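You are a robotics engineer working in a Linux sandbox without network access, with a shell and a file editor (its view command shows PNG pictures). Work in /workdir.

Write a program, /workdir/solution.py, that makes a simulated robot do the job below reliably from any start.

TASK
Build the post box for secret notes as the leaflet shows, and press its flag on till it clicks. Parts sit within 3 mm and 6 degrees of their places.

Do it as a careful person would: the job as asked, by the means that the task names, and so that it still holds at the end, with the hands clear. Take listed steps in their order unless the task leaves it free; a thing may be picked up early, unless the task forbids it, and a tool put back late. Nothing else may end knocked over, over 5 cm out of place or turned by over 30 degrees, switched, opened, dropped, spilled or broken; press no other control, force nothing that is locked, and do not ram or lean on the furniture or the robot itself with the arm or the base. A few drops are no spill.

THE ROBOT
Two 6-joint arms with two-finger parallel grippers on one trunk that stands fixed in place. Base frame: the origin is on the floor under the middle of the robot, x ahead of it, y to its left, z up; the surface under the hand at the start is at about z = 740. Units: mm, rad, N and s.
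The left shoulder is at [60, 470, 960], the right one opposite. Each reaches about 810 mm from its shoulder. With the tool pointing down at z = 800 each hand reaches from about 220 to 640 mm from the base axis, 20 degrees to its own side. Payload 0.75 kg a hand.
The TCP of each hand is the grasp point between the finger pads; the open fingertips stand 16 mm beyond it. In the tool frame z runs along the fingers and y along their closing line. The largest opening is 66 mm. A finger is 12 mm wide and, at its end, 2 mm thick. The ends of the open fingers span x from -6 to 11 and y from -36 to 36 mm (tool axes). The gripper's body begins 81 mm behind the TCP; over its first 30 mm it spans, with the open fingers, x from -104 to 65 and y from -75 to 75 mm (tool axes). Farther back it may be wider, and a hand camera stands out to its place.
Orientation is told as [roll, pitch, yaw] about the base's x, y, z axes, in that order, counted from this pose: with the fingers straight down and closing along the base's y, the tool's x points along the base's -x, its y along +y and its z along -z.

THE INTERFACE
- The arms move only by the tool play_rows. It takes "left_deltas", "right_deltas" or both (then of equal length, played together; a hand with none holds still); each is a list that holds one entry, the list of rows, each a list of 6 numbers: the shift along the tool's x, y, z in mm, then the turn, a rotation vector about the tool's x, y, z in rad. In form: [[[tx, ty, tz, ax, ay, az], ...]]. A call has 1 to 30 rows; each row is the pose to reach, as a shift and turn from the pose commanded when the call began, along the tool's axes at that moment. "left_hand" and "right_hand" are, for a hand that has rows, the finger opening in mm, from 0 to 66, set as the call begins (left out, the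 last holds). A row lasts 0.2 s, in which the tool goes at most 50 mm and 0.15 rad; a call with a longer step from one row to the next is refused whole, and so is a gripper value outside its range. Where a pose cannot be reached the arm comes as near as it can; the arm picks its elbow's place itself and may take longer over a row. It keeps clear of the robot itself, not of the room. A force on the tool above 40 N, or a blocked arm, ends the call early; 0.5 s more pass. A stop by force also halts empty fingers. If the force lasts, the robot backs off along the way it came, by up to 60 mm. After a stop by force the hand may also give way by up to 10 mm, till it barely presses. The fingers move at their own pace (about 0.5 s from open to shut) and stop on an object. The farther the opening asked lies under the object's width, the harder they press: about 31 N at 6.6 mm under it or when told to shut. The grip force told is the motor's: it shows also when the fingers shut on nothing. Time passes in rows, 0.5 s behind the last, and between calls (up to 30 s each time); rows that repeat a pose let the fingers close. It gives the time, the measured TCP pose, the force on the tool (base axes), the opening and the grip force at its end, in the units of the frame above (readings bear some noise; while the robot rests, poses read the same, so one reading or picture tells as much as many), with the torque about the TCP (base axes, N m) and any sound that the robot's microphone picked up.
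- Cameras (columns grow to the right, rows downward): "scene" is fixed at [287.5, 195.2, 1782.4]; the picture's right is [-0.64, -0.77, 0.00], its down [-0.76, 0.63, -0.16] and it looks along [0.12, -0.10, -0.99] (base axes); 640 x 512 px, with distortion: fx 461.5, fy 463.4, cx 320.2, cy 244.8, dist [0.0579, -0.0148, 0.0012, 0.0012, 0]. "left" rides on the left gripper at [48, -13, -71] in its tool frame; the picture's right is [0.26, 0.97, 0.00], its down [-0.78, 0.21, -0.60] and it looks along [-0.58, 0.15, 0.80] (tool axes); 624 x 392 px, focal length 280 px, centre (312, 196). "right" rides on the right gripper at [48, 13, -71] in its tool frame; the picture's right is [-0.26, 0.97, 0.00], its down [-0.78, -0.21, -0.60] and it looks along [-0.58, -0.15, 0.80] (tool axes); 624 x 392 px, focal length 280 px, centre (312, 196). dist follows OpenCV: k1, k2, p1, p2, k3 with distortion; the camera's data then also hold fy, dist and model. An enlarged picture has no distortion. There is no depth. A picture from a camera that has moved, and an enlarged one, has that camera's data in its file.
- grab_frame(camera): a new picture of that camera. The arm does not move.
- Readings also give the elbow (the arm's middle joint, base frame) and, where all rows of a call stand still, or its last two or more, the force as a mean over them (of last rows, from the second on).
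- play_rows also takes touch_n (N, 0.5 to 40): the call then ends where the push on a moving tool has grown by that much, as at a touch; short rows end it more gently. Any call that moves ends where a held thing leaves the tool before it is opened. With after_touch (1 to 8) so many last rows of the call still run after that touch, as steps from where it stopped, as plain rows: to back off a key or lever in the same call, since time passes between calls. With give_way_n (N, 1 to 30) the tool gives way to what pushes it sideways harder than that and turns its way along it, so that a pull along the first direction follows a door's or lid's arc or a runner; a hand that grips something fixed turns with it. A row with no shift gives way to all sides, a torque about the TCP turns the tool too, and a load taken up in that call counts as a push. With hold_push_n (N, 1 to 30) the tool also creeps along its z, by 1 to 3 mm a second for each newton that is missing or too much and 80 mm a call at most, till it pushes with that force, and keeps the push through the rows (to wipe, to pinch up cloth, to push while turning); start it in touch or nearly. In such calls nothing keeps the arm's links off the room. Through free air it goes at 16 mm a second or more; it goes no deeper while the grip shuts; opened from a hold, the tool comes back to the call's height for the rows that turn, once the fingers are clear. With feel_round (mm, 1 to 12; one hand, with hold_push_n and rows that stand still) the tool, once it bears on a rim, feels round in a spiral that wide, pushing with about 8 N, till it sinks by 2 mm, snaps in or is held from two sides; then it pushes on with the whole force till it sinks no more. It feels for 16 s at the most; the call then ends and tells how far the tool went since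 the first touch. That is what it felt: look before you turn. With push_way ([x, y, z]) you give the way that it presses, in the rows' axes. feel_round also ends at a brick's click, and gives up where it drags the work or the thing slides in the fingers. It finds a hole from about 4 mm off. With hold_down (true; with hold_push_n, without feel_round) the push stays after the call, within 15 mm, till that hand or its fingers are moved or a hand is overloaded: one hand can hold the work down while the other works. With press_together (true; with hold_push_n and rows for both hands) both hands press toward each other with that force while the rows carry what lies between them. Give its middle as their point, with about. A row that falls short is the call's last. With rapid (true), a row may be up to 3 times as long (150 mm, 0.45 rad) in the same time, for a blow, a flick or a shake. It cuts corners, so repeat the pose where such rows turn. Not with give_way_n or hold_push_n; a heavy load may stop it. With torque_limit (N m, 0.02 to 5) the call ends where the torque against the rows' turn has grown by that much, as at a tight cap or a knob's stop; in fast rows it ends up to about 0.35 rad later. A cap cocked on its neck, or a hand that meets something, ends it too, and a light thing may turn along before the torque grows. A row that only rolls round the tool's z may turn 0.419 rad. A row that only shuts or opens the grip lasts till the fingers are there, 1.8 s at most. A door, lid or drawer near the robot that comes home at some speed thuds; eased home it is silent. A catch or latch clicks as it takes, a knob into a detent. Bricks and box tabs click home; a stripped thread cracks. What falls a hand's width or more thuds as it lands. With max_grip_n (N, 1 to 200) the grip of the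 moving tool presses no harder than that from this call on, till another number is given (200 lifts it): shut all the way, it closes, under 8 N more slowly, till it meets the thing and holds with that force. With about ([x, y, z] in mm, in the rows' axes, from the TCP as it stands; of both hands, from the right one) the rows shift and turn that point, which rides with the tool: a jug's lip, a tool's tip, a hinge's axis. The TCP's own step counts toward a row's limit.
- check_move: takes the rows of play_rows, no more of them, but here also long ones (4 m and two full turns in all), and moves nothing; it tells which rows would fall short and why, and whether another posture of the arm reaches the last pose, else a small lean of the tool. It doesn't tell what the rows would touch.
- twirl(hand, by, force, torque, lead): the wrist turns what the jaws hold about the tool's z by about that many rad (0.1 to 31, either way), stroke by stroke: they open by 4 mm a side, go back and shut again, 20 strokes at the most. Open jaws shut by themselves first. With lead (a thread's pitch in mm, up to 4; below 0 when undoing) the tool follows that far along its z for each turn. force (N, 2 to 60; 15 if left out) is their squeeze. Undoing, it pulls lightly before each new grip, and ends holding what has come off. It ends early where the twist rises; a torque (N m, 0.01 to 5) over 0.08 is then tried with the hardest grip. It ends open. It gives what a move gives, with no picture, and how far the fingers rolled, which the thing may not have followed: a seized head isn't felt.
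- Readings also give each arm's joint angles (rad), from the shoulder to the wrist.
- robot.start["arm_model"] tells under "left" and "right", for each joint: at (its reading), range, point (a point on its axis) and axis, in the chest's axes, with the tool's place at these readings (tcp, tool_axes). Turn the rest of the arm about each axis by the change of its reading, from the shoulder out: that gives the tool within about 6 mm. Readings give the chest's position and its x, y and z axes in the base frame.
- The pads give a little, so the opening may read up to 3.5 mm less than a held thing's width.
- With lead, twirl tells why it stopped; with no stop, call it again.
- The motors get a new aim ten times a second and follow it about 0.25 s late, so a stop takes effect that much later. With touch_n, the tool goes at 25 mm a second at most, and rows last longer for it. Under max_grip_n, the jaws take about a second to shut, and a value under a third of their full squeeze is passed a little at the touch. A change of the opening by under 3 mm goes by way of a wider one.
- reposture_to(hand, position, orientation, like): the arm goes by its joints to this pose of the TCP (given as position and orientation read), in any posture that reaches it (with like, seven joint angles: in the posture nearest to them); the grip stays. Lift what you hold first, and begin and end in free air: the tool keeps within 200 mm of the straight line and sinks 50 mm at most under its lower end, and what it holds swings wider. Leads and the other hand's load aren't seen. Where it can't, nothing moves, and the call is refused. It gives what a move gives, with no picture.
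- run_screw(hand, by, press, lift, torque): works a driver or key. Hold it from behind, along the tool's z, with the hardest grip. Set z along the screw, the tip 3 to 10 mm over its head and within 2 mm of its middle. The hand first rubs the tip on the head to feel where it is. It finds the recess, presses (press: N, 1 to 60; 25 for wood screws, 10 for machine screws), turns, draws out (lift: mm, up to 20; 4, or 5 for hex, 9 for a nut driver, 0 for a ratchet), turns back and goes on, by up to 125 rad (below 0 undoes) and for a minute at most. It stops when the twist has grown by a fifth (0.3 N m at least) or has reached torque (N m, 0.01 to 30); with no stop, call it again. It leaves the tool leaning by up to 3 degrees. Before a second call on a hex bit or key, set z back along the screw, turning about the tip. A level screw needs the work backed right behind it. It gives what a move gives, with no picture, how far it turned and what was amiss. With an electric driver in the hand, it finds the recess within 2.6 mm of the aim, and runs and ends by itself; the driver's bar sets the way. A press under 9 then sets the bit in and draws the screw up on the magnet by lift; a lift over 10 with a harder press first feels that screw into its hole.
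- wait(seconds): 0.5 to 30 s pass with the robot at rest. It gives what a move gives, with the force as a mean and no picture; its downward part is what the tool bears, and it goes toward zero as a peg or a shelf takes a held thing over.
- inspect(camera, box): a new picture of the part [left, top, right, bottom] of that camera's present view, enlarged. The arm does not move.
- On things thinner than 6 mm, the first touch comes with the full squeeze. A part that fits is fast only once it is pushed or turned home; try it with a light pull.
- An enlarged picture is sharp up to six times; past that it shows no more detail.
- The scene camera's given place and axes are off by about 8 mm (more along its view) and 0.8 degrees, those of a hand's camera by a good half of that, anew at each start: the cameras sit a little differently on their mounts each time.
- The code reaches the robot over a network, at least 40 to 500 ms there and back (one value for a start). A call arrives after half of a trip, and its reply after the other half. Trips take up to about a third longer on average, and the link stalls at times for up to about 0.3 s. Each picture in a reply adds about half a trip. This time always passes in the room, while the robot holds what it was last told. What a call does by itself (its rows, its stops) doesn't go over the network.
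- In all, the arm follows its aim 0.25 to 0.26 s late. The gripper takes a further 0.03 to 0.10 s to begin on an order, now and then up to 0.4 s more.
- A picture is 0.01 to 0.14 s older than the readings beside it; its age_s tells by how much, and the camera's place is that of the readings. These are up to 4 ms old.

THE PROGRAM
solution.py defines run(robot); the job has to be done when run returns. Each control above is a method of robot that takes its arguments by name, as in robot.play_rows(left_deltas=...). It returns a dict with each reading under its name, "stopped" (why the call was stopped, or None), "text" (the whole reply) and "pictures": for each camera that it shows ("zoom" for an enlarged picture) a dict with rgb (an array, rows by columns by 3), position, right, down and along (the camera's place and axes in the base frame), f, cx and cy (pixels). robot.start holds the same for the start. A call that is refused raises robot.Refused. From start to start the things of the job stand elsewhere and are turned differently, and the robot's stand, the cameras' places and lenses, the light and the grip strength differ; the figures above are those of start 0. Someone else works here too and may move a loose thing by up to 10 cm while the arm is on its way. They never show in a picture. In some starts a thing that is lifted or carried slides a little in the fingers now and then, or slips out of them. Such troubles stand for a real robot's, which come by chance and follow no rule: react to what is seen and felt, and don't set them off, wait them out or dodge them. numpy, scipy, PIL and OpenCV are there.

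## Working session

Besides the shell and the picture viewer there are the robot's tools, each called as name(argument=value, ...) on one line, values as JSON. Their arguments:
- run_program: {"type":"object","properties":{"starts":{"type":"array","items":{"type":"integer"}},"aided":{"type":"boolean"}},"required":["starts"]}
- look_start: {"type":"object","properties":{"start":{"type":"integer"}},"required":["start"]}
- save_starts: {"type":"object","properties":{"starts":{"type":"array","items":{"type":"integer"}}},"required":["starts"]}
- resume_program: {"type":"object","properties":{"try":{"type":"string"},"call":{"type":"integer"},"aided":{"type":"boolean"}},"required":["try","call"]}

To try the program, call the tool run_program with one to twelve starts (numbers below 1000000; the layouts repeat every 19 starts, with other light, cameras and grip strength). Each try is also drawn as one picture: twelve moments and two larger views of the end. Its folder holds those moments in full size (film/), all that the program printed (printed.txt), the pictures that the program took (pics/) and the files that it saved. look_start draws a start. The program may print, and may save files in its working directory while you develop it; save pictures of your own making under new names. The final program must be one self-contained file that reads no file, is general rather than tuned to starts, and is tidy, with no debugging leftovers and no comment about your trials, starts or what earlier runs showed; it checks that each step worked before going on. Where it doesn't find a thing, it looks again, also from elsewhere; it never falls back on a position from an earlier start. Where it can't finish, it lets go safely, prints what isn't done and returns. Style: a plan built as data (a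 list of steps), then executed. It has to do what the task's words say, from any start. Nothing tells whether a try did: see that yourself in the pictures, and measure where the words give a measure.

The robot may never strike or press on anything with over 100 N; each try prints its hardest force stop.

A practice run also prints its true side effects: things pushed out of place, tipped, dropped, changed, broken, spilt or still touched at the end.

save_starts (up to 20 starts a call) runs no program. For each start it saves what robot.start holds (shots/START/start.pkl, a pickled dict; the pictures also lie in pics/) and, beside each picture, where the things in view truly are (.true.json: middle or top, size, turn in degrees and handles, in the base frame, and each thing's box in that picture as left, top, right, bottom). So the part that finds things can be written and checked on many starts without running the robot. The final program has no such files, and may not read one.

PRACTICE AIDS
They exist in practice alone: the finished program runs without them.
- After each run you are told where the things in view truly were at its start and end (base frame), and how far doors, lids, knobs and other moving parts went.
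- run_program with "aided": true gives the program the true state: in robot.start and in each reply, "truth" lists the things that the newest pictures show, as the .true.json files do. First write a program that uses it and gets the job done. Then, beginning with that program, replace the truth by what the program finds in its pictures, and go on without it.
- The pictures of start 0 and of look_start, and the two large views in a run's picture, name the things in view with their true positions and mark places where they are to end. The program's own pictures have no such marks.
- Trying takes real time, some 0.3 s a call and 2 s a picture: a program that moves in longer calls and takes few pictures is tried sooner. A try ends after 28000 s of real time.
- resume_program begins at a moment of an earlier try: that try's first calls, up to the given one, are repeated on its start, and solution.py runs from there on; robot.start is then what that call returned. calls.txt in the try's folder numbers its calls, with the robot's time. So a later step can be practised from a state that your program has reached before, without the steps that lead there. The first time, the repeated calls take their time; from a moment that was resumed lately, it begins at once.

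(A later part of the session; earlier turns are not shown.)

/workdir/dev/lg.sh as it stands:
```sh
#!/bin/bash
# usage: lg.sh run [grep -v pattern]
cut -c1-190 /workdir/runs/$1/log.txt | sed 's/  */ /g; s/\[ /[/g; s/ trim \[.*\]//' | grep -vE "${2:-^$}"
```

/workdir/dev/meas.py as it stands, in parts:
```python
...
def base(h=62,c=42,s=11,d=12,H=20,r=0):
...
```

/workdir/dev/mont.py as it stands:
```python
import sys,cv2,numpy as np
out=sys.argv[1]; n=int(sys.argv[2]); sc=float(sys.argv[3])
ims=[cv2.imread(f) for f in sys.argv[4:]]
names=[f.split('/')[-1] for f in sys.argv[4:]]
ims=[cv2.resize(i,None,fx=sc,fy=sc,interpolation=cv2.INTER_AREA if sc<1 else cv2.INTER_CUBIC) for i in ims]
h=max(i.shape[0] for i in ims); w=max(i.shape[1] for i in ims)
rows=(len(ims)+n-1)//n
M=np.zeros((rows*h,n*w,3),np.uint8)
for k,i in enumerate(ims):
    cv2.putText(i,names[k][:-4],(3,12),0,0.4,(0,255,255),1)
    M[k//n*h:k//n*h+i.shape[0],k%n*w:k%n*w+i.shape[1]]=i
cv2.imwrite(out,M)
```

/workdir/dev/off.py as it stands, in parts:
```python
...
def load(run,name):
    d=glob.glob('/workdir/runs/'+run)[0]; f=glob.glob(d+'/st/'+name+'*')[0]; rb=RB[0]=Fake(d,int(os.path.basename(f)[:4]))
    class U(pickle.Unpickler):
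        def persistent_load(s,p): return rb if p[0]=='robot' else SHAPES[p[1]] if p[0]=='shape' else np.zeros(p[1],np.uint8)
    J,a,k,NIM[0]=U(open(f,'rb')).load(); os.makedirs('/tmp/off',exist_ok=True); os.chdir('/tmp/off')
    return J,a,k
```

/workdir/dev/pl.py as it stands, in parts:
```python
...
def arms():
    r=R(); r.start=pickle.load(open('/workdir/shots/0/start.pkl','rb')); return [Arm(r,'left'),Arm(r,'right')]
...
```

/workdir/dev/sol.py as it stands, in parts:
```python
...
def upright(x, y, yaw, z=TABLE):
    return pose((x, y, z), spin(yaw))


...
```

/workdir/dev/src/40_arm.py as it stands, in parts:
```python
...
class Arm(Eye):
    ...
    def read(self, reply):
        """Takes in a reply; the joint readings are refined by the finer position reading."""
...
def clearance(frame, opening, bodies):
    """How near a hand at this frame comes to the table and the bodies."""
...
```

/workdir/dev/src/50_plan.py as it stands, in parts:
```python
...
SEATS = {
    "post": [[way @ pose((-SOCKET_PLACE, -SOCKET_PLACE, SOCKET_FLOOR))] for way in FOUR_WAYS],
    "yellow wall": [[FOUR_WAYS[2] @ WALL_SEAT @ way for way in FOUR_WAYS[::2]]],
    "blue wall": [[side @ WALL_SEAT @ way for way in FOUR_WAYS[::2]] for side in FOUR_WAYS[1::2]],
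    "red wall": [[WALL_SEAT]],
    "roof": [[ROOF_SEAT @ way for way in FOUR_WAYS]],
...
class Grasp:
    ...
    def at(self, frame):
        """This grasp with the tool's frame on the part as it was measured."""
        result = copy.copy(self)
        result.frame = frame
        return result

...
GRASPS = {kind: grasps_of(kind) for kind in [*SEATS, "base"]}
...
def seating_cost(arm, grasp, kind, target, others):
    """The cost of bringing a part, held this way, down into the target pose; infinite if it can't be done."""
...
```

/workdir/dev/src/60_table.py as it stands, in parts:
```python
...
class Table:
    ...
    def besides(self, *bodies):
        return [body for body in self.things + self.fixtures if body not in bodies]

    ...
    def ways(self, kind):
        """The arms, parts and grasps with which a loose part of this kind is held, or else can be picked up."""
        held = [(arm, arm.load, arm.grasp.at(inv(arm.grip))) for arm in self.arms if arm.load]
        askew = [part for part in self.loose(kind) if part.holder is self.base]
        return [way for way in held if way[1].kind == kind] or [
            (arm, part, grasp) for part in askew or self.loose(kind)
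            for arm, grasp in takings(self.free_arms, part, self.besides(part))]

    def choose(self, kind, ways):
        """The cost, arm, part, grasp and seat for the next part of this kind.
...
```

```bash
cd /workdir/dev/src; cat 80_job.py 90_run.py
```

```text
# ---------------------------------------------------------------- the job

class Job(Lookout):
    """The steps that build the box."""

    # picking up and putting down

    def spot(self, arm, part):
        """Looks at a part from the hand and corrects its pose; tells whether it is there."""
        root, was = part.holder or part, (part.holder or part).frame
        view = arm.picture(np.vstack([body.corners for body in self.group(part)]), 20)
        spreads = (10, 10, 1), (0.004, 0.004, 0.05 if part.kind == "flag" else 0.15)
        fit = self.locate(view, root, [was], 18, [*self.things, arm.body()], spreads)
        note(fit, "spot", round(fit.support([part]), 2), part.position, np.degrees(wrap(yaw_of(root.frame) - yaw_of(was))).round(1))
        if min(fit.support(), fit.support([part])) > 0.45:
            return True
        self.put(root, was)
        return False

    def seize(self, arm, part, grasp):
        """Closes the fingers on a part."""
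        self.park(self.other(arm))
        self.travel(arm, drawn_back(part.frame @ grasp.frame, STANDOFF), opening=OPEN)
        if not self.spot(arm, part):
            raise Trouble(f"the {part.kind} is not where it was")
        tool = part.frame @ grasp.frame
        if norm(rotvec(tool[:3, :3].T @ arm.tool[:3, :3])) > 0.3 or not arm.reaches(tool, -4):
            raise Trouble(f"the {part.kind} doesn't stand as it seemed to")
        arm.grasp = grasp
        if part.kind == "base" and grasp.pinch[2, 3] < BASE_TOP:
            arm.move(shifted(tool, UP * 30), 10, opening=grasp.opening)
            arm.settle(shifted(tool, UP * 30), 2.0)
            arm.plumb(-6, 1.0)
            for height in (20, 16, 13, 10, 5, 0):
                if arm.tool[2, 3] > tool[2, 3] + height:
                    arm.sink(shifted(tool, UP * height), (0, 0, 16))
        else:
            arm.move(drawn_back(tool, 50), opening=grasp.opening)
            arm.settle(drawn_back(tool, 42), 1.5)
            arm.move(tool, 4)
            arm.settle(tool, (1.0, 1.0, 1.3), tries=4 * (norm(arm.tool[:3, 3] - tool[:3, 3]) < 7))
        note(arm, "down", tool)
        if norm(arm.tool[:3, 3] - tool[:3, 3]) > 5.5:
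            raise Trouble(f"the fingers met something at the {part.kind}")
        arm.fingers(0)
        note(arm, "closed", tool)
        if abs(arm.width - grasp.width + 1) > min(3.5, grasp.width / 2):
            raise Trouble(f"the fingers missed the {part.kind}")
        slip = difference(inv(arm.tool) @ part.frame @ grasp.pinch, inv(grasp.frame) @ grasp.pinch)
        arm.grip = nudged(inv(grasp.frame) @ grasp.pinch, slip * (1, 0, 1, 0, 1, 0)) @ inv(grasp.pinch)
        arm.opening = grasp.width

    def pick(self, arm, part, grasp):
        self.seize(arm, part, grasp)
        arm.load, arm.clicked, part.holder = part, False, None
        arm.move(shifted(arm.tool, UP * 25), 6)

    def let_go(self, arm):
        """Opens the fingers and draws them back."""
        arm.load = None
        arm.fingers(arm.grasp.opening)
        arm.move(drawn_back(arm.tool, 55), 6)
        arm.grasp = None

    def put_down(self, arm, path=()):
        """Puts the held part on a free spot, off the base's path."""
        part = arm.load
        frame = self.resting_place(arm, part, arm.grasp.at(inv(arm.grip)), path)
        if frame is None:
            raise Trouble(f"no room to put the {part.kind} down")

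        def offset():
            return part.middle - apply(frame, part.shape.middle)

        self.park(self.other(arm))
        self.travel(arm, shifted(frame, UP * 25) @ inv(arm.grip))
        arm.settle(shifted(frame, UP * 20) @ inv(arm.grip), 3.0)
        arm.plumb(6 - offset()[2], 1.5)
        idle = arm.force[2]
        for _ in range(8):
            if offset()[2] < -5 or (offset()[2] < 3 and arm.force[2] > idle + 2.5):
                break
            arm.plumb(-2.5, 0.5)
            note(arm, "put", None, offset())
        part.frame = shifted(frame, offset() * (1, 1, 0))
        self.let_go(arm)
        arm.fingers(OPEN)
        if not self.spot(arm, part):
            raise Trouble(f"the {part.kind} doesn't stand where it was put")
        part.frame = shifted(part.frame, UP * (frame[2, 3] - part.position[2]))

    def stand_up(self):
        """Stands fallen parts up again, as far as they can be reached."""
        for part in self.standing * 2:
            way = self.righting(part) if part.kind in LYING and part.fallen else None
            if way:
                note("righting", way[0].name, part.kind, way[2].pinch[:3, 3], np.degrees(np.arccos(-way[2].frame[2, 2])).round())
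                self.pick(*way)
                self.put_down(way[0])

    def move_aside(self, parts, path=()):
        """Moves one of the parts to where it is out of the way and easily taken; tells whether it could."""
        way = self.clearing(parts, path)
        if way:
            self.pick(*way)
            self.put_down(way[0], path)
        return bool(way)

    def slide_base(self, arm, grasp, path):
        """Draws the base along a path, the gripped spot lifted a little."""
        note("slide", arm.name, place_of(path[0]), place_of(path[-1]), grasp.pinch[:3, 3], round(grasp.cost, 2))
        self.seize(arm, self.base, grasp)
        grip = inv(upright(*place_of(self.base.frame))) @ arm.tool
        tools = [arm.tool] + [shifted(frame @ grip, UP * 3) for frame in (upright(*place_of(self.base.frame)), *path[3:])]
        arm.follow([step for start, end in itertools.pairwise(tools) for step in line(start, end, 3)])
        arm.settle(path[-1] @ grip, 3.0)
        note(arm, "slid", path[-1] @ grip)
        self.put(self.base, upright(*place_of(arm.tool @ inv(grip))))
        self.let_go(arm)
        arm.fingers(OPEN)
        if not self.spot(arm, self.base):
            raise Trouble("the base did not come along")

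    def make_room(self, kind):
        """Clears the flag away and slides the base as needed; gives the choice for the next part of this kind."""
        if kind not in ("roof", "flag") and len(self.free_arms) == 2:
            self.move_aside([flag for flag in self.loose("flag") if self.in_the_way(flag)])
        stuck, choice = [], self.choose(kind, self.ways(kind))
        for _ in range(10 * (kind != "flag")):
            path, blockers = self.slide_path(kind, choice[0] <= HANDY, stuck)
            handle = self.best_handle(path) if path and not blockers else None
            if handle:
                self.slide_base(*handle)
            elif blockers and not self.move_aside(blockers, path):
                stuck += blockers
            choice = self.choose(kind, self.ways(kind))
            if not handle and not blockers:
                break
        if choice[0] > 2 and kind not in WALLS:
            holders = [arm for arm in self.arms if arm.load]
            if holders:
                self.put_down(holders[0])
            else:
                self.move_aside(self.loose(kind))
            choice = self.choose(kind, self.ways(kind))
        if choice[0] == np.inf:
            raise Trouble(f"no way to bring the {kind} to its seat")
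        return choice

    # putting in

    def target(self, kind, seat):
        """Where a seat is, going by the parts that it enters."""
        holders = [thing for thing in self.box[1:] if thing.kind == ("roof" if kind == "flag" else "post")]
        if kind == "post":
            return self.base.frame @ seat
        if kind in WALLS:
            holders = sorted(holders, key=lambda post: norm(post.seat[:3, 3] - seat[:3, 3]))[:2]
        top = (0, 0, KNOB_TOP if kind == "flag" else POST_HEIGHT)
        ideal = np.array([apply(self.base.frame @ holder.seat, top) for holder in holders])
        actual = np.array([apply(holder.frame, top) for holder in holders])
        arms = ideal - ideal.mean(0)
        twist = np.cross(arms, actual - ideal)[:, 2].sum() / max((arms ** 2).sum(), 1)
        return nudged(self.base.frame @ seat, np.r_[(actual - ideal).mean(0), 0, 0, twist])

    def watch(self, arm, seat):
        """Brings the other hand's camera to where it sees the held part enter its seat."""
        watcher, kind = self.other(arm), arm.load.kind
        target = self.base.frame @ seat
        mouth = apply(target, np.c_[rectangle(*np.add(FOOT[kind], 5)), np.full(4, DEPTH[kind] + 1)])
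        hands = [arm.body(), arm.body(target @ inv(arm.grip))]
        middle = mouth.mean(0) + UP * (0 if kind in ("roof", "flag") else 20)
        toward = middle - watcher.shoulder
        radial, own = math.atan2(toward[1], toward[0]), yaw_of(arm.tool @ pose(rotation=DOWNWARD))
        ranked = []
        for azimuth, elevation, distance in grid(radial + np.linspace(-1.5, 1.5, 17), (0.3, 0.45, 0.6, 0.75, 0.9),
                                                 (230, 270, 320)):
            frame = watcher.viewpoint(middle, distance, azimuth, elevation)
            if watcher.reaches(frame, 5):
                eye, hidden = (frame @ watcher.mount)[:3, 3], np.zeros(len(mouth), bool)
                for body in self.besides(arm.load) + hands[:1]:
                    hidden |= body.hides(mouth, eye, -0.5)
                if kind in WALLS:
                    angle = abs(abs(wrap(azimuth - yaw_of(target) + QUARTER, np.pi)) - 0.4)
                else:
                    angle = 0.4 * abs(math.cos(azimuth - own))
                ranked.append((3 * hidden.mean() + distance / 300 + angle + 0.1 * abs(azimuth - radial)
                               + 2 * abs(elevation - {"roof": 0.3, "flag": 0.45}.get(kind, 0.7)), frame))
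        for _, frame in sorted(ranked, key=lambda entry: entry[0]):
            if clearance(frame, OPEN, self.besides() + hands) > 25:
                self.travel(watcher, frame, opening=OPEN)
                watcher.seen_mount = watcher.mount
                return
        raise Trouble("no place to watch from")

    def resting(self, shift):
        """The prior of the base: it lies on the table, about where it was."""
        return Prior(self.base, (shift, shift, 1.5), (0.008, 0.008, 0.03), frame=upright(*place_of(self.base.frame)))

    def gauge(self, arm, search=5.0):
        """Measures the held part and the box together, from both hands."""
        part, watcher, box = arm.load, self.other(arm), self.box
        points = np.vstack([body.corners for body in (part, *box)])
        views = [arm.picture(points, 5 + search), watcher.picture(points, 5 + search)]
        camera, start, best = views[1].camera, {body: body.frame for body in (part, *box)}, None
        others, round_part = [*self.things, arm.body(), watcher.body()], part.kind in ("roof", "flag")
        for search, swing in [(search, 0), (14, 0), (14, 0.15), (14, -0.15), (20, 0.3), (20, -0.3), (30, 0)]:
            for body, frame in start.items():
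                body.frame = frame
            camera.frame = watcher.tool @ watcher.seen_mount
            part.frame = about(apply(part.frame, arm.grasp.pinch[:3, 3]), arm.tool[:3, 1] * swing) @ part.frame
            priors = [self.resting(3 + search), Prior(camera, 4, 0.008),
                      Prior(part, (2, 1, 2), (0.03, 0.08, 0.05) if round_part else (0.012, 0.08, 0.012),
                            pivot=arm.grasp.pinch), *seat_priors(box[1:])]
            fit = Fit(views, [part, *box], priors, others, (7, 5, 3, 2), [box, [part]], search)
            merit = min(fit.support([part]), fit.support([part], views[1]) + 0.1, fit.support(box)) - abs(swing) / 4
            if best is None or merit > best[0]:
                best = merit, fit, {body: body.frame for body in (camera, *start)}
            if merit > 0.6:
                break
        for body, frame in (best[2] if best[0] > 0.35 else start).items():
            body.frame = frame
        note(best[1], "gauge", part, box, swing, search)
        if best[0] <= 0.35:
            raise Trouble(f"can't make out the {part.kind} at the box")
        watcher.seen_mount, arm.grip = inv(watcher.tool) @ camera.frame, inv(arm.tool) @ part.frame

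    def offset(self, part, seat):
        """How far a part is from its seat, in the seat's axes."""
        return difference(inv(self.target(part.kind, seat)) @ part.frame, np.eye(4))

    def over(self, arm, seat, height):
        """The tool frame that holds the part this high over its seat."""
        return self.target(arm.load.kind, seat) @ pose((0, 0, height)) @ inv(arm.grip)

    def height(self, part, seat):
        """How far the highest corner of a part's foot is above its seat."""
        foot = np.c_[rectangle(*FOOT[part.kind]), np.zeros(4)]
        return apply(inv(self.target(part.kind, seat)) @ part.frame, foot)[:, 2].max()

    def descend(self, arm, seat, height, step=0.35):
        arm.sink(self.over(arm, seat, height), arm.grip[:3, 3], step)
        note(arm, "sink", self.offset(arm.load, seat))

    def enter(self, arm, seat):
        """Lines the held part up on a slow way down and tries it lightly in its seat; tells whether it went in."""
        part, depth = arm.load, DEPTH[arm.load.kind]
        if not arm.trim.any() or np.abs(arm.trim).max() > 0.02 or tilt_of(part.frame) > 0.03:
            arm.move(self.over(arm, seat, depth + HOVER), 6)
            arm.settle(self.over(arm, seat, depth + HOVER), 2.0, arm.grip[:3, 3])
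        arm.plumb(-6, 1.0)
        for height in (12, 9):
            self.descend(arm, seat, depth + height)
        self.gauge(arm)
        note(arm, "ready", self.offset(part, seat))
        for height in (6, 3.5, 1.5, -1.5, -4.5):
            if self.offset(part, seat)[2] > depth + height:
                self.descend(arm, seat, depth + height)
        self.gauge(arm)
        note(arm, "tried", self.offset(part, seat), self.height(part, seat).round(1))
        return arm.clicked or (self.height(part, seat) < depth - 2 and norm(self.offset(part, seat)[:2]) < 4)

    def press_home(self, arm, seat):
        """Lowers a part that has entered, with more force only where it resists; tells whether it got home.
        The flag is home when it clicks."""
        part, clicks = arm.load, arm.load.kind == "flag"
        for push in (5, 9, 15, 22, 28)[:4 + clicks]:
            for _ in range(15):
                height = self.offset(part, seat)[2]
                if arm.clicked if clicks else height < -2.5 or (height < 1.5 and arm.force[2] > 3.5) \
                        or (height < 3 and arm.force[2] > 9 and part.kind != "roof"):
                    return True
                if arm.force[2] > push:
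                    break
                if height > 10:
                    self.descend(arm, seat, max(height - 20, 6), 1.2)
                else:
                    self.descend(arm, seat, height - 3.5, 0.5)
            self.gauge(arm)
            note(arm, "pressed", self.offset(part, seat), self.height(part, seat).round(1))
            if norm(self.offset(part, seat)[:2]) > 4 or tilt_of(part.frame) > 0.08:
                break
        return False

    def insert(self, arm, seat):
        part, top = arm.load, DEPTH[arm.load.kind] + HOVER
        self.park(self.other(arm))
        self.travel(arm, self.over(arm, seat, top))
        self.watch(arm, seat)
        self.gauge(arm, 12)
        for _ in range(15):
            if not all(arm.reaches(self.over(arm, seat, height), -4) for height in (0, top - HOVER / 2)):
                raise Trouble(f"the {part.kind} has turned in the fingers")
            if self.enter(arm, seat) and self.press_home(arm, seat):
                return
            arm.plumb(top - self.offset(part, seat)[2], 2)
        raise Trouble(f"the {part.kind} won't go in")

    def examine(self, arm, part):
        """Looks the box over from both hands and makes sure that a part sits in its seat."""
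        box, watcher = self.box, self.other(arm)
        points = np.vstack([body.corners for body in box])
        views = [arm.picture(points, 12), watcher.picture(points, 12)]
        views[1].camera.frame = watcher.tool @ watcher.seen_mount
        others = [*self.things, arm.body(), watcher.body()]
        rest = [body for body in box if body is not part]
        priors = [self.resting(10), Prior(views[1].camera, 4, 0.008), *seat_priors(rest[1:])]
        seated = Fit(views, box, priors + seat_priors([part]), others, (7, 5, 3, 2), [box], 10).support([part])
        frames = {body: body.frame for body in box}
        priors.append(Prior(part, 4, 0.06, self.base, part.seat))
        fit = Fit(views, box, priors, others, (9, 7, 5, 3, 2), [rest, [part]], 8)
        middle = pose(part.shape.middle)
        error = difference(inv(self.base.frame @ part.seat @ middle) @ part.frame @ middle, np.eye(4))
        note(fit, "examine", round(seated, 2), round(fit.support([part]), 2), error[:3], np.degrees(error[3:]))
        near = (np.abs(error) < (2.5, 2.5, 2.0, 0.03, 0.03, 0.08)).all() and fit.support([part]) > 0.45
        part.home = arm.clicked or near or seated > max(fit.support([part]) - 0.03, 0.6)
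        if not part.home:
            part.seat = inv(self.base.frame) @ part.frame
            raise Trouble(f"the {part.kind} doesn't sit right")
        for body, frame in frames.items():
            body.frame = frame

    def build_in(self, kind, count):
        """Sees to it that so many parts of a kind are in the box."""
        while sum(part.kind == kind and part.home for part in self.box) < count:
            cost, arm, part, grasp, seat = self.make_room(kind)
            note("build", arm.name, kind, round(float(cost), 2), part.position, seat[:3, 3], grasp.pinch[:3, 3], np.degrees(np.arccos(-grasp.frame[2, 2])).round())
            if not arm.load:
                self.pick(arm, part, grasp)
            self.insert(arm, seat)
            part.holder, part.seat, part.frame = self.base, seat, self.target(kind, seat)
            self.let_go(arm)
            self.examine(arm, part)

    # when things go wrong

    def back_off(self):
        """Takes the hands out of the work; a held part comes along."""
        for arm in self.arms:
            if arm.load:
                arm.move(shifted(arm.tool, UP * max(TABLE + 125 - arm.load.position[2], 5)), 4)
            elif arm.grasp:
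                self.let_go(arm)

    def recover(self):
        self.back_off()
        self.survey()
        self.stand_up()

    def hands_clear(self):
        self.back_off()
        for arm in self.arms:
            self.park(arm)

    def lay_down(self):
        for arm in self.arms:
            if arm.load:
                self.put_down(arm)


# ---------------------------------------------------------------- the plan

PLAN = [
    ("find the parts", Job.find_parts, ()),
    ("calibrate the arms on the base", Job.tune_arms, ()),
    ("stand the first post in the base", Job.build_in, ("post", 1)),
    ("stand the second post in the base", Job.build_in, ("post", 2)),
    ("stand the third post in the base", Job.build_in, ("post", 3)),
    ("stand the fourth post in the base", Job.build_in, ("post", 4)),
    ("slide the yellow wall in at the back", Job.build_in, ("yellow wall", 1)),
    ("slide the first blue wall in at a side", Job.build_in, ("blue wall", 1)),
    ("slide the second blue wall in at the other side", Job.build_in, ("blue wall", 2)),
    ("slide the slotted wall in at the front", Job.build_in, ("red wall", 1)),
    ("put the roof on", Job.build_in, ("roof", 1)),
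    ("press the flag on till it clicks", Job.build_in, ("flag", 1)),
    ("take the hands away", Job.hands_clear, ()),
]
GIVING_UP = [Job.back_off, Job.lay_down, Job.hands_clear]
ATTEMPTS = 6


def carry_out(job, troubles, title, action, arguments):
    """Does a step; after trouble it looks at the table anew and tries again. Tells whether the step got done."""
    for attempt in range(ATTEMPTS):
        try:
            if attempt:
                job.recover()
            action(job, *arguments)
            return True
        except troubles as trouble:
            print(f"{title}: {trouble}")
    return False


def run(robot):
    job, troubles = Job(robot), (Trouble, robot.Refused)
    for number, step in enumerate(PLAN):
        if not carry_out(job, troubles, *step):
            for action in GIVING_UP:
                with contextlib.suppress(*troubles):
                    action(job)
            print("Not done:", "; ".join(title for title, _, _ in PLAN[number:]))
            return
    print("The post box is built.")
```

```bash
cd /workdir; cat dev/dbg.py dev/dv.py dev/build.py; dev/lg.sh 037_start135 "sink|down " | tail -60
```

```text
import json,pickle,os,sys
np.set_printoptions(precision=2,suppress=True,linewidth=220)
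def cam_of(p): return Body('camera',pose(p['position'],Rotation.from_matrix(np.array([p['right'],p['down'],p['along']]).T).as_matrix()))
def loadpic(f):
    p=json.load(open(f[:-4]+'.json')); p['rgb']=cv2.imread(f)[:,:,::-1]; return p
def overlay(view,matches,label=''):
    im=np.ascontiguousarray(view.rgb[:,:,::-1].astype(np.uint8))
    for m in matches:
        if m.view is not view: continue
        c=Contour(view,m.body,[x.body for x in matches])
        for p in c.pixels:
            if view.inside(p): cv2.circle(im,tuple(int(x) for x in np.round(p*8)),6,(255,0,255),-1,cv2.LINE_AA,3)
        if len(m.points):
            for p,o in zip(view.project(apply(m.body.frame,m.points)),m.offsets):
                if abs(o)<.7+.15*m.scale: cv2.circle(im,tuple(int(x) for x in np.round(p*8)),7,(255,255,0),-1,cv2.LINE_AA,3)
    cv2.putText(im,label,(4,im.shape[0]-6),0,.45,(0,255,255),1)
    return im
def hcat(ims):
    h=max(i.shape[0] for i in ims); return np.hstack([np.pad(i,((0,h-i.shape[0]),(0,0),(0,0))) for i in ims])
def vcat(ims):
    w=max(i.shape[1] for i in ims); return np.vstack([np.pad(i,((0,0),(0,w-i.shape[1]),(0,0))) for i in ims])
def tile(ims,n): return vcat([hcat(ims[i:i+n]) for i in range(0,len(ims),n)])
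# development harness
import time,types,traceback
def deg(t): return np.r_[t[:3],np.degrees(t[3:])]
class Log:
    def __init__(s,robot):
        s.rb=robot; s.start=robot.start; s.Refused=robot.Refused; s.last=robot.start; s.n=0; s.clock=0
    def __getattr__(s,k):
        def f(**kw):
            r=getattr(s.rb,k)(**kw); s.last=r; s.n+=1; s.clock=r.get('clock',s.clock)
            if r.get('stopped'): print('   call',s.n,k,'STOPPED',r['stopped'][:200])
            for l in r['text'].split('\n'):
                if 'sound' in l or 'heard' in l or 'short' in l or 'reach' in l or 'thud' in l: print('   call',s.n,k,l[:200])
            return r
        return f
NIM=[0]; RB=[None]
def note(*w):
    rb=RB[0]; head='%4d %5.0f'%(rb.n,rb.clock)
    if isinstance(w[0],Fit):
        fit=w[0]; views=list(dict.fromkeys(m.view for m in fit.matches)); NIM[0]+=1
        cv2.imwrite('v%03d.jpg'%NIM[0],hcat([overlay(v,fit.matches,'%d %s %.2f'%(NIM[0],w[1],fit.support(view=v))) for v in views]),[1,92])
        if w[1]=='gauge': print(head,'v%03d'%NIM[0],'gauge part',[round(fit.support([w[2]],v),2) for v in views],'box',[round(fit.support(w[3],v),2) for v in views],w[4:],'base',w[3][0].position,np.degrees(yaw_of(w[3][0].frame)).round(2))
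        else: print(head,'v%03d'%NIM[0],w[1],'%.2f'%fit.support(),*w[2:])
    elif isinstance(w[0],Arm):
        a=w[0]; x=w[2] if len(w)>2 else None
        print(head,a.name[0],w[1],a.tool[:3,3] if x is None else deg(difference(a.tool,x) if x.ndim==2 else x),'F',a.force,'w',a.width,'trim',(a.trim[3:]*1000).round(0),*w[3:])
    elif w[0]=='clutter':
        view,taken,J=w[1:]; NIM[0]+=1; im=np.ascontiguousarray(view.rgb[:,:,::-1].astype(np.uint8))
        for p in view.project(np.c_[J.clutter,np.full(len(J.clutter),TABLE)]): cv2.circle(im,(int(p[0]),int(p[1])),1,(255,0,255),-1)
        for b in J.things:
            for p in view.project(apply(b.frame,b.shape.sparse)): cv2.circle(im,(int(p[0]),int(p[1])),0,(255,255,0),-1)
        cv2.imwrite('v%03d.jpg'%NIM[0],im); print(head,'v%03d'%NIM[0],'clutter',len(J.clutter))
    else: print(head,*w)
sys.modules.setdefault('solmod',types.ModuleType('solmod'))
for _n,_c in list(globals().items()):
    if isinstance(_c,type) and _c.__module__==__name__: _c.__module__='solmod'; setattr(sys.modules['solmod'],_n,_c)
class Pk(pickle.Pickler):
    def persistent_id(s,o):
        if isinstance(o,Log): return ('robot',)
        if isinstance(o,Shape):
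            for k,v in SHAPES.items():
                if v is o: return ('shape',k)
        if isinstance(o,np.ndarray) and o.ndim==3 and o.dtype==np.uint8: return ('rgb',o.shape)
def dumping(name):
    f=getattr(Job,name)
    def g(J,*a,**k):
        os.makedirs('st',exist_ok=True)
        with open('st/%04d_%s.pkl'%(RB[0].n,name),'wb') as o: Pk(o).dump((J,a,k,NIM[0]))
        return f(J,*a,**k)
    setattr(Job,name,g)
for _n in ('gauge','spot','examine','survey','make_room','study','stand_up'): dumping(_n)
_run=run
def run(robot):
    sys.stdout=open('log.txt','w',buffering=1); RB[0]=Log(robot); t=time.time()
    try: _run(RB[0])
    except Exception: traceback.print_exc(file=sys.stdout)
    print('real time',round(time.time()-t),'cpu',round(time.process_time()))
import glob,sys
src=''.join(open(f).read() for f in sorted(glob.glob('/workdir/dev/src/[0-9]*.py')))
open('/workdir/dev/sol.py','w').write(src)
extra=''.join('\n'+open(f).read() for f in sys.argv[1:] if f!='-')
if sys.argv[1:]!=['-']: open('/workdir/solution.py','w').write(src.rstrip('\n')+'\n'+extra)
 305 737 v060 spot 0.94 0.85 [363.09 -207.95 744.9 ] 0.0
 311 748 r closed [0.44 -0.3 0.69 0.13 -0.09 -0.13] F [2.1 2.6 1.7] w 2.5
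 316 758 v061 gauge part [0.81, 0.9] box [0.89, 0.9] (0, 12) base [309.83 0.85 739.49] -158.87
 322 769 v062 gauge part [0.85, 0.89] box [0.91, 0.89] (0, 5.0) base [310.6 1.87 740.27] -158.89
 322 769 r ready [-1.76 0.67 84.07 0.34 0.12 0.11] F [-0.1 -0.3 1. ] w 2.5
 329 782 v063 gauge part [0.67, 0.88] box [0.91, 0.88] (0, 5.0) base [310.19 1.57 740.26] -158.88
 329 782 r tried [0.31 -0.19 72.67 0.19 -0.67 0.1 ] F [0.1 -1.7 0.6] w 2.5 72.8
 339 809 v064 examine 0.90 0.81 0.87 [0.05 0.24 -0.05] [1.39 0.17 -0.71]
 339 809 build right blue wall 0.02 [439.29 -207.57 744.94] [0. 42. 20.] [0. 0. 61.] 10.0
 342 825 v065 spot 0.83 0.86 [438. -208.3 745.86] 0.3
 347 834 r closed [-0.21 0.69 0.01 0.07 -0.01 0.16] F [0. -0.5 0.9] w 2.9
 353 849 v066 gauge part [0.78, 0.86] box [0.84, 0.84] (0, 12) base [310.36 0.62 739.96] -158.91
 359 861 v067 gauge part [0.82, 0.84] box [0.93, 0.84] (0, 5.0) base [310.33 2.29 740.34] -158.78
 359 861 r ready [-2.48 1.33 83.33 0.19 0.09 -0.23] F [0.3 -0.2 1.1] w 2.9
 366 875 v068 gauge part [0.67, 0.85] box [0.93, 0.84] (0, 5.0) base [309.97 2.21 739.89] -158.92
 366 875 r tried [0.51 0.01 71.24 0.17 -0.64 -0.03] F [0.8 0.4 1.3] w 2.9 71.4
 377 903 v069 examine 0.89 0.82 0.77 [-0.71 -0.78 -0.89] [0.65 1.55 -0.13]
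 377 903 build right red wall 0.45 [323.73 -208.27 746.27] [-42. 0. 20.] [0. 0. 61.] 19.0
 381 921 v070 spot 0.92 0.88 [325.23 -207.15 745.76] -0.3
 385 929 r closed [-0.69 0.32 -0.72 0.03 -0.13 -0.24] F [-0.6 -0.3 4.8] w 2.6
 391 944 v071 gauge part [0.79, 0.87] box [0.85, 0.87] (0, 12) base [311.53 -0.16 740.04] -158.82
 399 958 v072 gauge part [0.78, 0.89] box [0.84, 0.87] (0, 5.0) base [311.69 0.7 740.08] -158.7
 399 958 r ready [1.47 0.85 85.41 0.19 -0.11 0.35] F [0. -0.6 0.9] w 2.6
 406 973 v073 gauge part [0.6, 0.86] box [0.84, 0.86] (0, 5.0) base [311.62 0.49 740.03] -158.67
 406 973 r tried [-0.33 -0.45 72.1 0.27 0.13 0.09] F [0.4 0.8 1. ] w 2.6 72.3
 416 1000 v074 examine 0.89 0.86 0.86 [0.32 -0.29 0.12] [-0.81 0.12 0.53]
 416 1000 build left roof 0.02 [556.25 218.79 740. ] [0. 0. 90.] [0. 0. 34.] 10.0
 419 1017 v075 spot 0.84 0.84 [554.65 217.7 739.93] -0.2
 426 1028 l closed [0.75 0.67 0.18 0.04 -0.13 0.19] F [-1.1 1.5 0. ] w 20.7
 431 1040 v076 gauge part [0.75, 0.74] box [0.0, 0.75] (0, 12) base [311.14 5.72 738.97] -159.04
 439 1053 v077 gauge part [0.68, 0.75] box [0.0, 0.76] (0, 5.0) base [310.94 4.08 739.64] -159.05
 439 1053 l ready [-0.97 0.12 13.52 -0.1 -0.1 -0.23] F [-0.4 1.5 0. ] w 20.7
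 446 1067 v078 gauge part [0.67, 0.72] box [0.0, 0.77] (0, 5.0) base [311.08 3.11 739.64] -158.91
 446 1067 l tried [-0.85 0.68 2.19 -0.17 -0.26 0.04] F [0.1 -0.5 1.6] w 20.7 2.5
 451 1076 v079 examine 0.77 0.76 0.77 [-0.27 0.07 -0.05] [-0.02 -0.07 0.28]
 454 1088 v080 spot 0.79 0.79 [571.79 24.56 738.98] 0.6
 462 1100 l closed [-0.93 0.13 -1.38 0.26 0.27 -0. ] F [0.9 1.3 -0.6] w 16.7
press the flag on till it clicks: no room to put the flag down
 466 1112 v081 sight 0.78 scene base [312.44 1.75 731.31] -158.7
 467 1112 v082 sight 0.70 scene rack [381.63 -208.88 739.33] -0.4
 468 1112 v083 clutter 681
press the flag on till it clicks: no room to put the flag down
 470 1116 v084 sight 0.79 scene base [312.41 1.85 731.56] -158.7
 471 1116 v085 sight 0.68 scene rack [381.56 -208.87 739.53] -0.4
 472 1116 v086 clutter 680
press the flag on till it clicks: no room to put the flag down
 474 1121 v087 sight 0.78 scene base [312.36 1.82 731.72] -158.7
 475 1121 v088 sight 0.69 scene rack [381.56 -208.87 739.52] -0.4
 476 1121 v089 clutter 681
press the flag on till it clicks: no room to put the flag down
 478 1125 v090 sight 0.79 scene base [312.42 1.85 731.61] -158.7
 479 1125 v091 sight 0.69 scene rack [381.56 -208.88 739.51] -0.4
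 480 1125 v092 clutter 680
press the flag on till it clicks: no room to put the flag down
 482 1129 v093 sight 0.79 scene base [312.41 1.85 731.6 ] -158.7
 483 1129 v094 sight 0.68 scene rack [381.55 -208.87 739.53] -0.4
 484 1129 v095 clutter 680
press the flag on till it clicks: no room to put the flag down
Not done: press the flag on till it clicks; take the hands away
real time 1454 cpu 168
```

```bash
cd /workdir; ls runs/037_start135/st | tail; python dev/build.py -; cat > /tmp/t6.py <<'E'
exec(open('/workdir/dev/off.py').read())
import glob
for n in ['0451_make_room','0468_make_room']:
    J,a,k=load('037_start135',n)
    print(a, [(t.kind,t.position,t.home) for t in J.things if not t.holder])
    w=J.ways('flag'); print(len(w))
    c=J.choose('flag',w); print(c[0], c[1].name)
    for arm in J.arms:
        print(arm.name,[round(seating_cost(arm,g,'flag',J.base.frame@SEATS['flag'][0][0],J.besides(J.things[7])),1) for g in GRASPS['flag']][::6])
    arm=J.arms[0]
    if arm.load:
        g=arm.grasp.at(inv(arm.grip)); print(g.frame, g.opening, clearance(upright(0,0,0)@g.frame,g.opening,[]))
        print(arm.grasp.frame,clearance(upright(0,0,0)@arm.grasp.frame,g.opening,[]))
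E
python /tmp/t6.py
```

```text
0472_stand_up.pkl
0473_survey.pkl
0476_make_room.pkl
0476_stand_up.pkl
0477_survey.pkl
0480_make_room.pkl
0480_stand_up.pkl
0481_survey.pkl
0484_make_room.pkl
0484_stand_up.pkl
('flag',) [('base', array([310.68,   3.51, 739.06]), False), ('rack', array([ 382.21, -207.18,  739.65]), False), ('flag', array([574.89,  22.8 , 740.  ]), False)]
4
inf left
left [np.float64(0.7), inf, inf, inf, np.float64(1.5), np.float64(0.4), np.float64(0.4), np.float64(1.5), np.float64(2.7), np.float64(1.6), np.float64(0.8), np.float64(0.3), np.float64(0.0), np.float64(0.4), np.float64(1.1), np.float64(2.8), np.float64(2.9), inf, inf]
right [np.float64(1.7), np.float64(2.7), np.float64(1.6), np.float64(1.5), np.float64(1.6), np.float64(1.2), np.float64(0.5), inf, inf, inf, inf, np.float64(1.3), np.float64(0.4), np.float64(0.5), np.float64(1.8), np.float64(2.7), np.float64(1.6), np.float64(0.8), np.float64(0.3)]
('flag',) [('base', array([310.  ,   1.38, 740.  ]), False), ('rack', array([ 381.4, -208.8,  740. ]), False), ('flag', array([293.87, 468.06, 986.13]), False)]
1
inf left
left [inf, inf, inf, inf, np.float64(1.5), np.float64(0.4), np.float64(0.4), np.float64(1.5), np.float64(2.7), np.float64(1.6), np.float64(0.8), np.float64(0.3), np.float64(0.0), np.float64(0.4), np.float64(1.1), np.float64(2.9), np.float64(3.0), inf, inf]
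right [np.float64(1.6), np.float64(2.7), np.float64(1.6), np.float64(1.4), np.float64(1.5), np.float64(1.1), np.float64(0.4), inf, inf, inf, inf, np.float64(1.2), np.float64(0.3), np.float64(0.4), np.float64(1.7), np.float64(2.7), np.float64(1.6), np.float64(0.8), np.float64(0.3)]
[[-0.78 -0.    0.62 -7.12]
 [ 0.    1.    0.    0.  ]
 [-0.62 -0.   -0.78 19.9 ]
 [ 0.    0.    0.    1.  ]] 34 1.9318965744299703
[[-0.78  0.    0.63 -6.29]
 [ 0.    1.    0.    0.  ]
 [-0.63  0.   -0.78 21.28]
 [ 0.    0.    0.    1.  ]] 3.341043288604965
```

```bash
cd /workdir; dev/lg.sh 037_start137 "sink|down " | sed -n 20,175p
```

```text
 25 8 v019 sight 0.50 scene post [341.79 177.27 716.44] -5.7
 26 8 v020 sight 0.46 scene post [412.46 90.62 716.17] 174.2
 27 8 v021 sight 0.53 scene post [333.65 98.59 718.45] 174.1
 28 8 v022 sight 0.35 scene post [419.6 169.39 721. ] -5.5
 29 8 v023 sight 0.61 scene post [390.56 230.98 736.8 ] -152.6
 30 8 v024 sight 0.50 scene post [341.77 177.27 716.58] -5.7
 31 8 v025 sight 0.45 scene post [412.37 90.64 716.6 ] 174.2
 32 8 v026 sight 0.55 scene post [333.68 98.6 718.2 ] 174.1
 33 8 v027 sight 0.35 scene post [419.63 169.39 720.82] -5.5
 34 8 v028 sight 0.59 scene post [390.67 230.9 736.3 ] -152.6
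 35 8 v029 sight 0.63 scene flag [508.54 33.65 753.99] -62.4
 36 8 v030 sight 0.21 scene flag [311.62 270.85 741.1 ] -178.1
 37 8 v031 sight 0.36 scene flag [322.43 -49.55 739.44] 175.9
 38 8 v032 sight 0.30 scene flag [414.63 294.42 740. ] 106.5
 39 8 v033 sight 0.20 scene flag [300.63 272.08 740.24] -136.0
 39 8 v034 clutter 851
 42 46 v035 sight 0.93 left base [382.11 121.64 729.73] -3.4
 43 46 v036 sight 0.81 left post [384.41 223.41 724.89] -149.2
 44 46 v037 sight 0.89 left post [309.03 255.21 731.14] 27.4
 77 129 misfits [1.24 0.72 1.24 0.73 0.65 0.89 0.95 0.35 0.49 0.71 0.38 0.33 0.2 0.54] [393.56 112.94 740. ] -7.359423361148284
 79 134 v038 sight 0.47 scene base [397.29 121.55 737.94] -9.6
 80 134 v039 sight 0.77 scene rack [378.47 -99.16 734.62] -3.0
 81 134 v040 sight 0.74 scene roof [535.99 348.23 733.77] -12.2
 82 134 v041 sight 0.85 scene post [436.52 285.46 731.93] -119.0
 83 134 v042 sight 0.86 scene post [508.81 218.89 733.78] -111.9
 84 134 v043 sight 0.61 scene post [411.71 219.69 735.87] -156.7
 85 134 v044 sight 0.70 scene post [340.91 260.12 742.44] 21.9
 86 134 v045 sight 0.62 scene flag [514.88 15.23 755.71] -65.2
 88 134 v046 sight 0.08 scene base [333.12 -291.03 743.58] -9.6
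 89 134 v047 sight 0.12 scene base [835.09 297.09 742.54] -19.0
 90 134 v048 sight 0.11 scene base [720.59 104.78 737.55] 0.5
 91 134 v049 sight 0.59 scene base [397.57 120.97 734.34] -9.8
 92 134 v050 sight 0.25 scene base [394.27 100.64 733.36] -9.7
 93 134 v051 sight 0.55 scene post [345.59 91.96 718.31] -99.8
 94 134 v052 sight 0.50 scene post [359.08 169.71 717. ] -9.9
 95 134 v053 sight 0.48 scene post [423.63 78.46 716.76] 170.2
 96 134 v054 sight 0.35 scene post [436.31 156.5 720.76] -9.6
 97 134 v055 sight 0.66 scene post [411.72 219.82 735.72] -156.6
 99 134 v056 fallen 0.65 scene post [339.21 257.6 792.92] [0.03 0.05 1. ]
 101 134 v057 fallen 0.55 scene post [345.65 86.08 758.2 ] [0.01 0.11 0.99]
 103 134 v058 fallen 0.56 scene post [357.74 175.79 765.87] [0.04 -0.14 0.99]
 105 134 v059 fallen 0.43 scene post [425.14 77.42 755.39] [0. -0. 1.]
 107 134 v060 fallen 0.43 scene post [438.81 155.21 756.35] [-0. 0.01 1. ]
 109 134 v061 fallen 0.57 scene post [411.92 218.65 785.52] [-0. 0.03 1. ]
 109 134 v062 clutter 707
 111 179 v063 sight 0.93 left base [391.76 112.53 740.41] -7.1
 111 179 build left post 0.04 [411.19 219.62 740. ] [42. -42. 6.] [0. 0. 62.] 10.0
 113 196 v064 spot 0.82 0.82 [403.26 213.4 740.92] 2.6
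 119 205 l closed [1.24 0.48 -0.46 -0.14 -0.21 0.13] F [-0.4 0.1 0.2] w 19.1
 call 122 play_rows STOPPED stopped in row 3 (left hand): the held thing left the tool; the commanded pose is now the measured one
stand the first post in the base: the right arm was stopped: stopped in row 3 (left hand): the held thing left the tool; the commanded pose is now the measured one
stand the first post in the base: the post slipped out of the fingers
 128 228 v065 sight 0.47 scene base [397.07 121.83 739.02] -9.6
 129 228 v066 sight 0.77 scene rack [378.47 -99.16 734.62] -3.0
 130 228 v067 sight 0.74 scene roof [536. 348.24 733.72] -12.2
 131 228 v068 sight 0.87 scene post [436.45 285.43 732.39] -119.1
 132 228 v069 sight 0.86 scene post [508.81 218.89 733.79] -111.9
 133 228 v070 sight 0.70 scene post [340.89 260.18 742. ] 21.9
 134 228 v071 sight 0.63 scene flag [514.89 15.22 755.68] -65.2
 136 228 v072 sight 0.24 scene base [395.42 111.23 738.37] -9.1
 137 228 v073 sight 0.07 scene base [332.15 -297.48 742.23] -9.2
 138 228 v074 sight 0.12 scene base [836.38 275.27 741.65] 6.2
 139 228 v075 sight 0.10 scene base [700.68 96.97 740.73] -24.1
 140 228 v076 sight 0.12 scene base [750.58 176.86 727.64] -19.4
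 141 228 v077 sight 0.53 scene post [345.56 91.95 718.56] -99.9
 142 228 v078 sight 0.50 scene post [359.07 169.74 717. ] -9.9
 143 228 v079 sight 0.35 scene post [435.94 156.08 722.67] -100.0
 144 228 v080 sight 0.39 scene post [475.83 65.29 737.92] 81.2
 145 228 v081 sight 0.53 scene post [428.42 70.94 745.15] -9.4
 147 228 v082 fallen 0.67 scene post [463.34 65.32 746.19] [-0.98 0.11 -0.16]
 149 228 v083 fallen 0.55 scene post [345.65 84.99 758.7 ] [0.01 0.13 0.99]
 151 228 v084 fallen 0.55 scene post [356.7 168.39 761.87] [0.07 0.02 1. ]
 153 228 v085 fallen 0.41 scene post [468.15 122.57 770.98] [-0.18 -0.98 0.01]
 155 228 v086 fallen 0.64 scene post [462.62 66.11 751.75] [0.98 -0.11 0.15]
 157 228 v087 fallen 0.63 scene post [459.59 69.44 776.01] [-0.91 0.14 0.39]
 157 228 v088 clutter 707
 162 273 v089 study 0.52 post [455.01 56.73 758.3 ] [-0.9 0.12 0.42]
 162 273 v090 study 0.91 post [459.12 62.63 767.17] [-0.91 0.11 0.4 ]
 165 285 v091 sight 0.90 left base [392.67 113.33 740.39] -7.3
 165 285 righting left post [0. 0. 62.] 52.0
 168 297 v092 spot 0.75 0.75 [500.06 57.56 750. ] -0.0
 177 309 l closed [-1.19 0.58 -0.63 0.37 0.2 0.1 ] F [0.6 -1.5 1. ] w 19.1
 183 326 l put [580.22 176.19 813.77] F [-4.4 4.3 0.7] w 19.1
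 184 328 l put [581.38 175.07 812.09] F [-4.2 3.5 2.6] w 19.1
 185 330 l put [582.41 174.71 812.09] F [-2.5 3. 2.3] w 19.1
 186 332 l put [583.2 174.36 812.29] F [-3.3 2.6 5.2] w 19.1
 190 338 v093 spot 0.72 0.72 [592.65 179. 739.74] -1.6
 190 338 build left post 0.04 [340.99 260.36 740. ] [42. -42. 6.] [0. 0. 62.] 10.0
 192 351 v094 spot 0.94 0.94 [330.82 250.89 740.61] 2.2
 196 358 l closed [-1.15 0.5 -0.32 0.15 0.31 -0.18] F [0.6 0.1 2. ] w 19.3
 201 369 v095 gauge part [0.79, 0.84] box [0.89, 0.8] (0, 12) base [394.17 112.6 741.35] -7.44
 207 378 v096 gauge part [0.82, 0.87] box [0.9, 0.81] (0, 5.0) base [393.24 112.82 739.76] -7.48
 207 378 l ready [1.38 -0.26 23.51 0.12 -0.68 0.14] F [-0.7 1. 1. ] w 19.3
 214 392 v097 gauge part [0.74, 0.76] box [0.86, 0.73] (0, 5.0) base [393.27 112.73 739.75] -7.51
 214 392 l tried [-0.09 0.14 8.07 0.32 0.02 0.05] F [-0.1 0.3 1.8] w 19.0 8.1
 221 403 v098 examine 0.86 0.86 0.86 [-0.13 -0.39 0.11] [0.15 0.09 0.34]
 221 403 build left post 0.02 [507.43 218.6 740. ] [-42. -42. 6.] [0. 0. 62.] 10.0
 224 419 v099 spot 0.88 0.88 [499.95 214.94 739.1 ] 2.0
 232 429 l closed [-0.44 -0.23 -0.77 0.01 0.09 0.06] F [0. 0. -0.1] w 19.4
 237 442 v100 gauge part [0.68, 0.89] box [0.75, 0.89] (0, 12) base [394.15 112.28 741.29] -7.72
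 244 451 v101 gauge part [0.67, 0.87] box [0.75, 0.87] (0, 5.0) base [393.67 112.86 740.31] -7.75
 244 451 l ready [-0.98 2.33 24.67 0.31 0.29 0.11] F [0. -0.7 1. ] w 19.2
 251 466 v102 gauge part [0.67, 0.82] box [0.7, 0.87] (0, 5.0) base [393.7 113.09 740.41] -7.8
 251 466 l tried [0.09 0.49 9.31 0.15 -0.09 0.11] F [-0.3 -0.2 0.6] w 19.2 9.4
 258 478 v103 examine 0.85 0.84 0.82 [0.29 -0.43 0.36] [0.07 0.14 0.7 ]
 258 478 build left post 0.02 [435.33 284.57 740. ] [42. 42. 6.] [0. 0. 62.] 10.0
 261 489 v104 spot 0.88 0.88 [425.68 278.41 739.36] 1.8
 266 496 l closed [-0.24 -0.76 0.15 -0.02 0.11 -0.36] F [2.5 -0.3 0.1] w 19.1
 271 508 v105 gauge part [0.63, 0.86] box [0.8, 0.87] (0, 12) base [394.5 112.62 741.85] -7.91
 277 518 v106 gauge part [0.5, 0.85] box [0.78, 0.85] (0, 5.0) base [393.24 113.15 740.1 ] -7.88
 277 518 l ready [-0.02 -0.08 23.2 0.38 0.16 0.16] F [0.3 0. 1.1] w 19.1
 284 531 v107 gauge part [0.47, 0.77] box [0.74, 0.86] (0, 5.0) base [393.55 113.06 740.37] -7.93
 284 531 l tried [0.13 -1.1 8.72 -0.32 0.15 -0.18] F [0.1 0.6 1.4] w 19.1 8.8
 291 543 v108 examine 0.87 0.82 0.86 [0.27 -0.87 0.06] [-1.39 -0.59 -0.24]
 291 543 build left post 0.02 [592.65 179. 740. ] [-42. 42. 6.] [0. 0. 62.] 10.0
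 294 554 v109 spot 0.85 0.85 [592.05 180.07 740.66] 2.0
 301 564 l closed [0.27 -0.14 -0.82 -0.18 -0.18 0.16] F [5.5 -3.6 2.7] w 19.2
 306 576 v110 gauge part [0.77, 0.91] box [0.82, 0.88] (0, 12) base [394.49 111.92 741.71] -7.86
 314 586 v111 gauge part [0.69, 0.86] box [0.85, 0.89] (0, 5.0) base [393.51 112.66 740.16] -7.96
 314 586 l ready [-1.5 -0.36 24. 0.29 -0.1 0.22] F [0.7 -0.7 1.3] w 19.2
 321 599 v112 gauge part [0.6, 0.85] box [0.81, 0.87] (0, 5.0) base [393.49 112.69 740.22] -7.86
 321 599 l tried [-0.47 0.09 9.78 -0.01 0.15 -0.39] F [-1. 0.1 2.3] w 19.2 9.8
 328 611 v113 examine 0.87 0.82 0.83 [0.37 0.44 -0.17] [0.09 -0.06 -0.26]
 332 624 v114 spot 0.76 0.76 [520.63 7.3 740.03] 3.5
 341 636 r closed [-0.61 -0.59 -3.59 0.05 0.39 -0.23] F [4.3 4.1 0.1] w 17.2
slide the yellow wall in at the back: no room to put the flag down
 345 648 v115 sight 0.64 scene base [397.87 121.09 733.91] -10.1
 346 648 v116 sight 0.77 scene rack [378.48 -99.19 734.55] -3.0
 347 648 v117 sight 0.76 scene roof [536.02 348.26 733.66] -12.2
 348 648 v118 clutter 706
 348 648 build left yellow wall 1.44 [396.97 -98.69 746. ] [42. -0. 20.] [0. 0. 66.] 29.0
 350 660 v119 spot 0.50 0.41 [402.93 -100.25 746.85] 1.5
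slide the yellow wall in at the back: the yellow wall is not where it was
 353 669 v120 sight 0.69 scene base [397.58 121.18 734.56] -10.2
 354 669 v121 sight 0.77 scene rack [378.47 -99.18 734.58] -3.0
 355 669 v122 sight 0.75 scene roof [536.02 348.26 733.64] -12.2
 356 669 v123 clutter 706
 356 669 build left yellow wall 1.44 [396.96 -98.69 746. ] [42. -0. 20.] [0. 0. 66.] 29.0
 359 682 v124 spot 0.53 0.35 [402.22 -101.1 746.82] 1.3
slide the yellow wall in at the back: the yellow wall is not where it was
 362 691 v125 sight 0.69 scene base [397.58 121.17 734.57] -10.2
 363 691 v126 sight 0.77 scene rack [378.48 -99.19 734.56] -3.0
 364 691 v127 sight 0.76 scene roof [536.03 348.27 733.62] -12.2
 365 691 v128 clutter 707
 365 691 build left yellow wall 1.44 [396.97 -98.69 746. ] [42. -0. 20.] [0. 0. 66.] 29.0
 368 704 v129 spot 0.56 0.43 [402.35 -103.23 745.78] 1.9
slide the yellow wall in at the back: the yellow wall is not where it was
 372 714 v130 sight 0.69 scene base [397.58 121.17 734.56] -10.2
 373 714 v131 sight 0.77 scene rack [378.48 -99.18 734.57] -3.0
 374 714 v132 sight 0.75 scene roof [536.02 348.26 733.66] -12.2
 375 714 v133 clutter 706
 375 714 build left yellow wall 1.44 [396.97 -98.69 746. ] [42. -0. 20.] [0. 0. 66.] 29.0
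 378 726 v134 spot 0.53 0.38 [401.91 -102.67 746.3 ] 1.7
slide the yellow wall in at the back: the yellow wall is not where it was
 382 736 v135 sight 0.69 scene base [397.57 121.18 734.58] -10.2
 383 736 v136 sight 0.77 scene rack [378.48 -99.19 734.55] -3.0
```

```bash
cd /workdir/runs/037_start137; python /workdir/dev/mont.py /workdir/dev/m0.png 3 1 v038.jpg v049.jpg v119.jpg v090.jpg v093.jpg v109.jpg; python /workdir/dev/mont.py /workdir/dev/m1.png 1 1 v110.jpg v112.jpg v113.jpg
```

```text
(no output)
```

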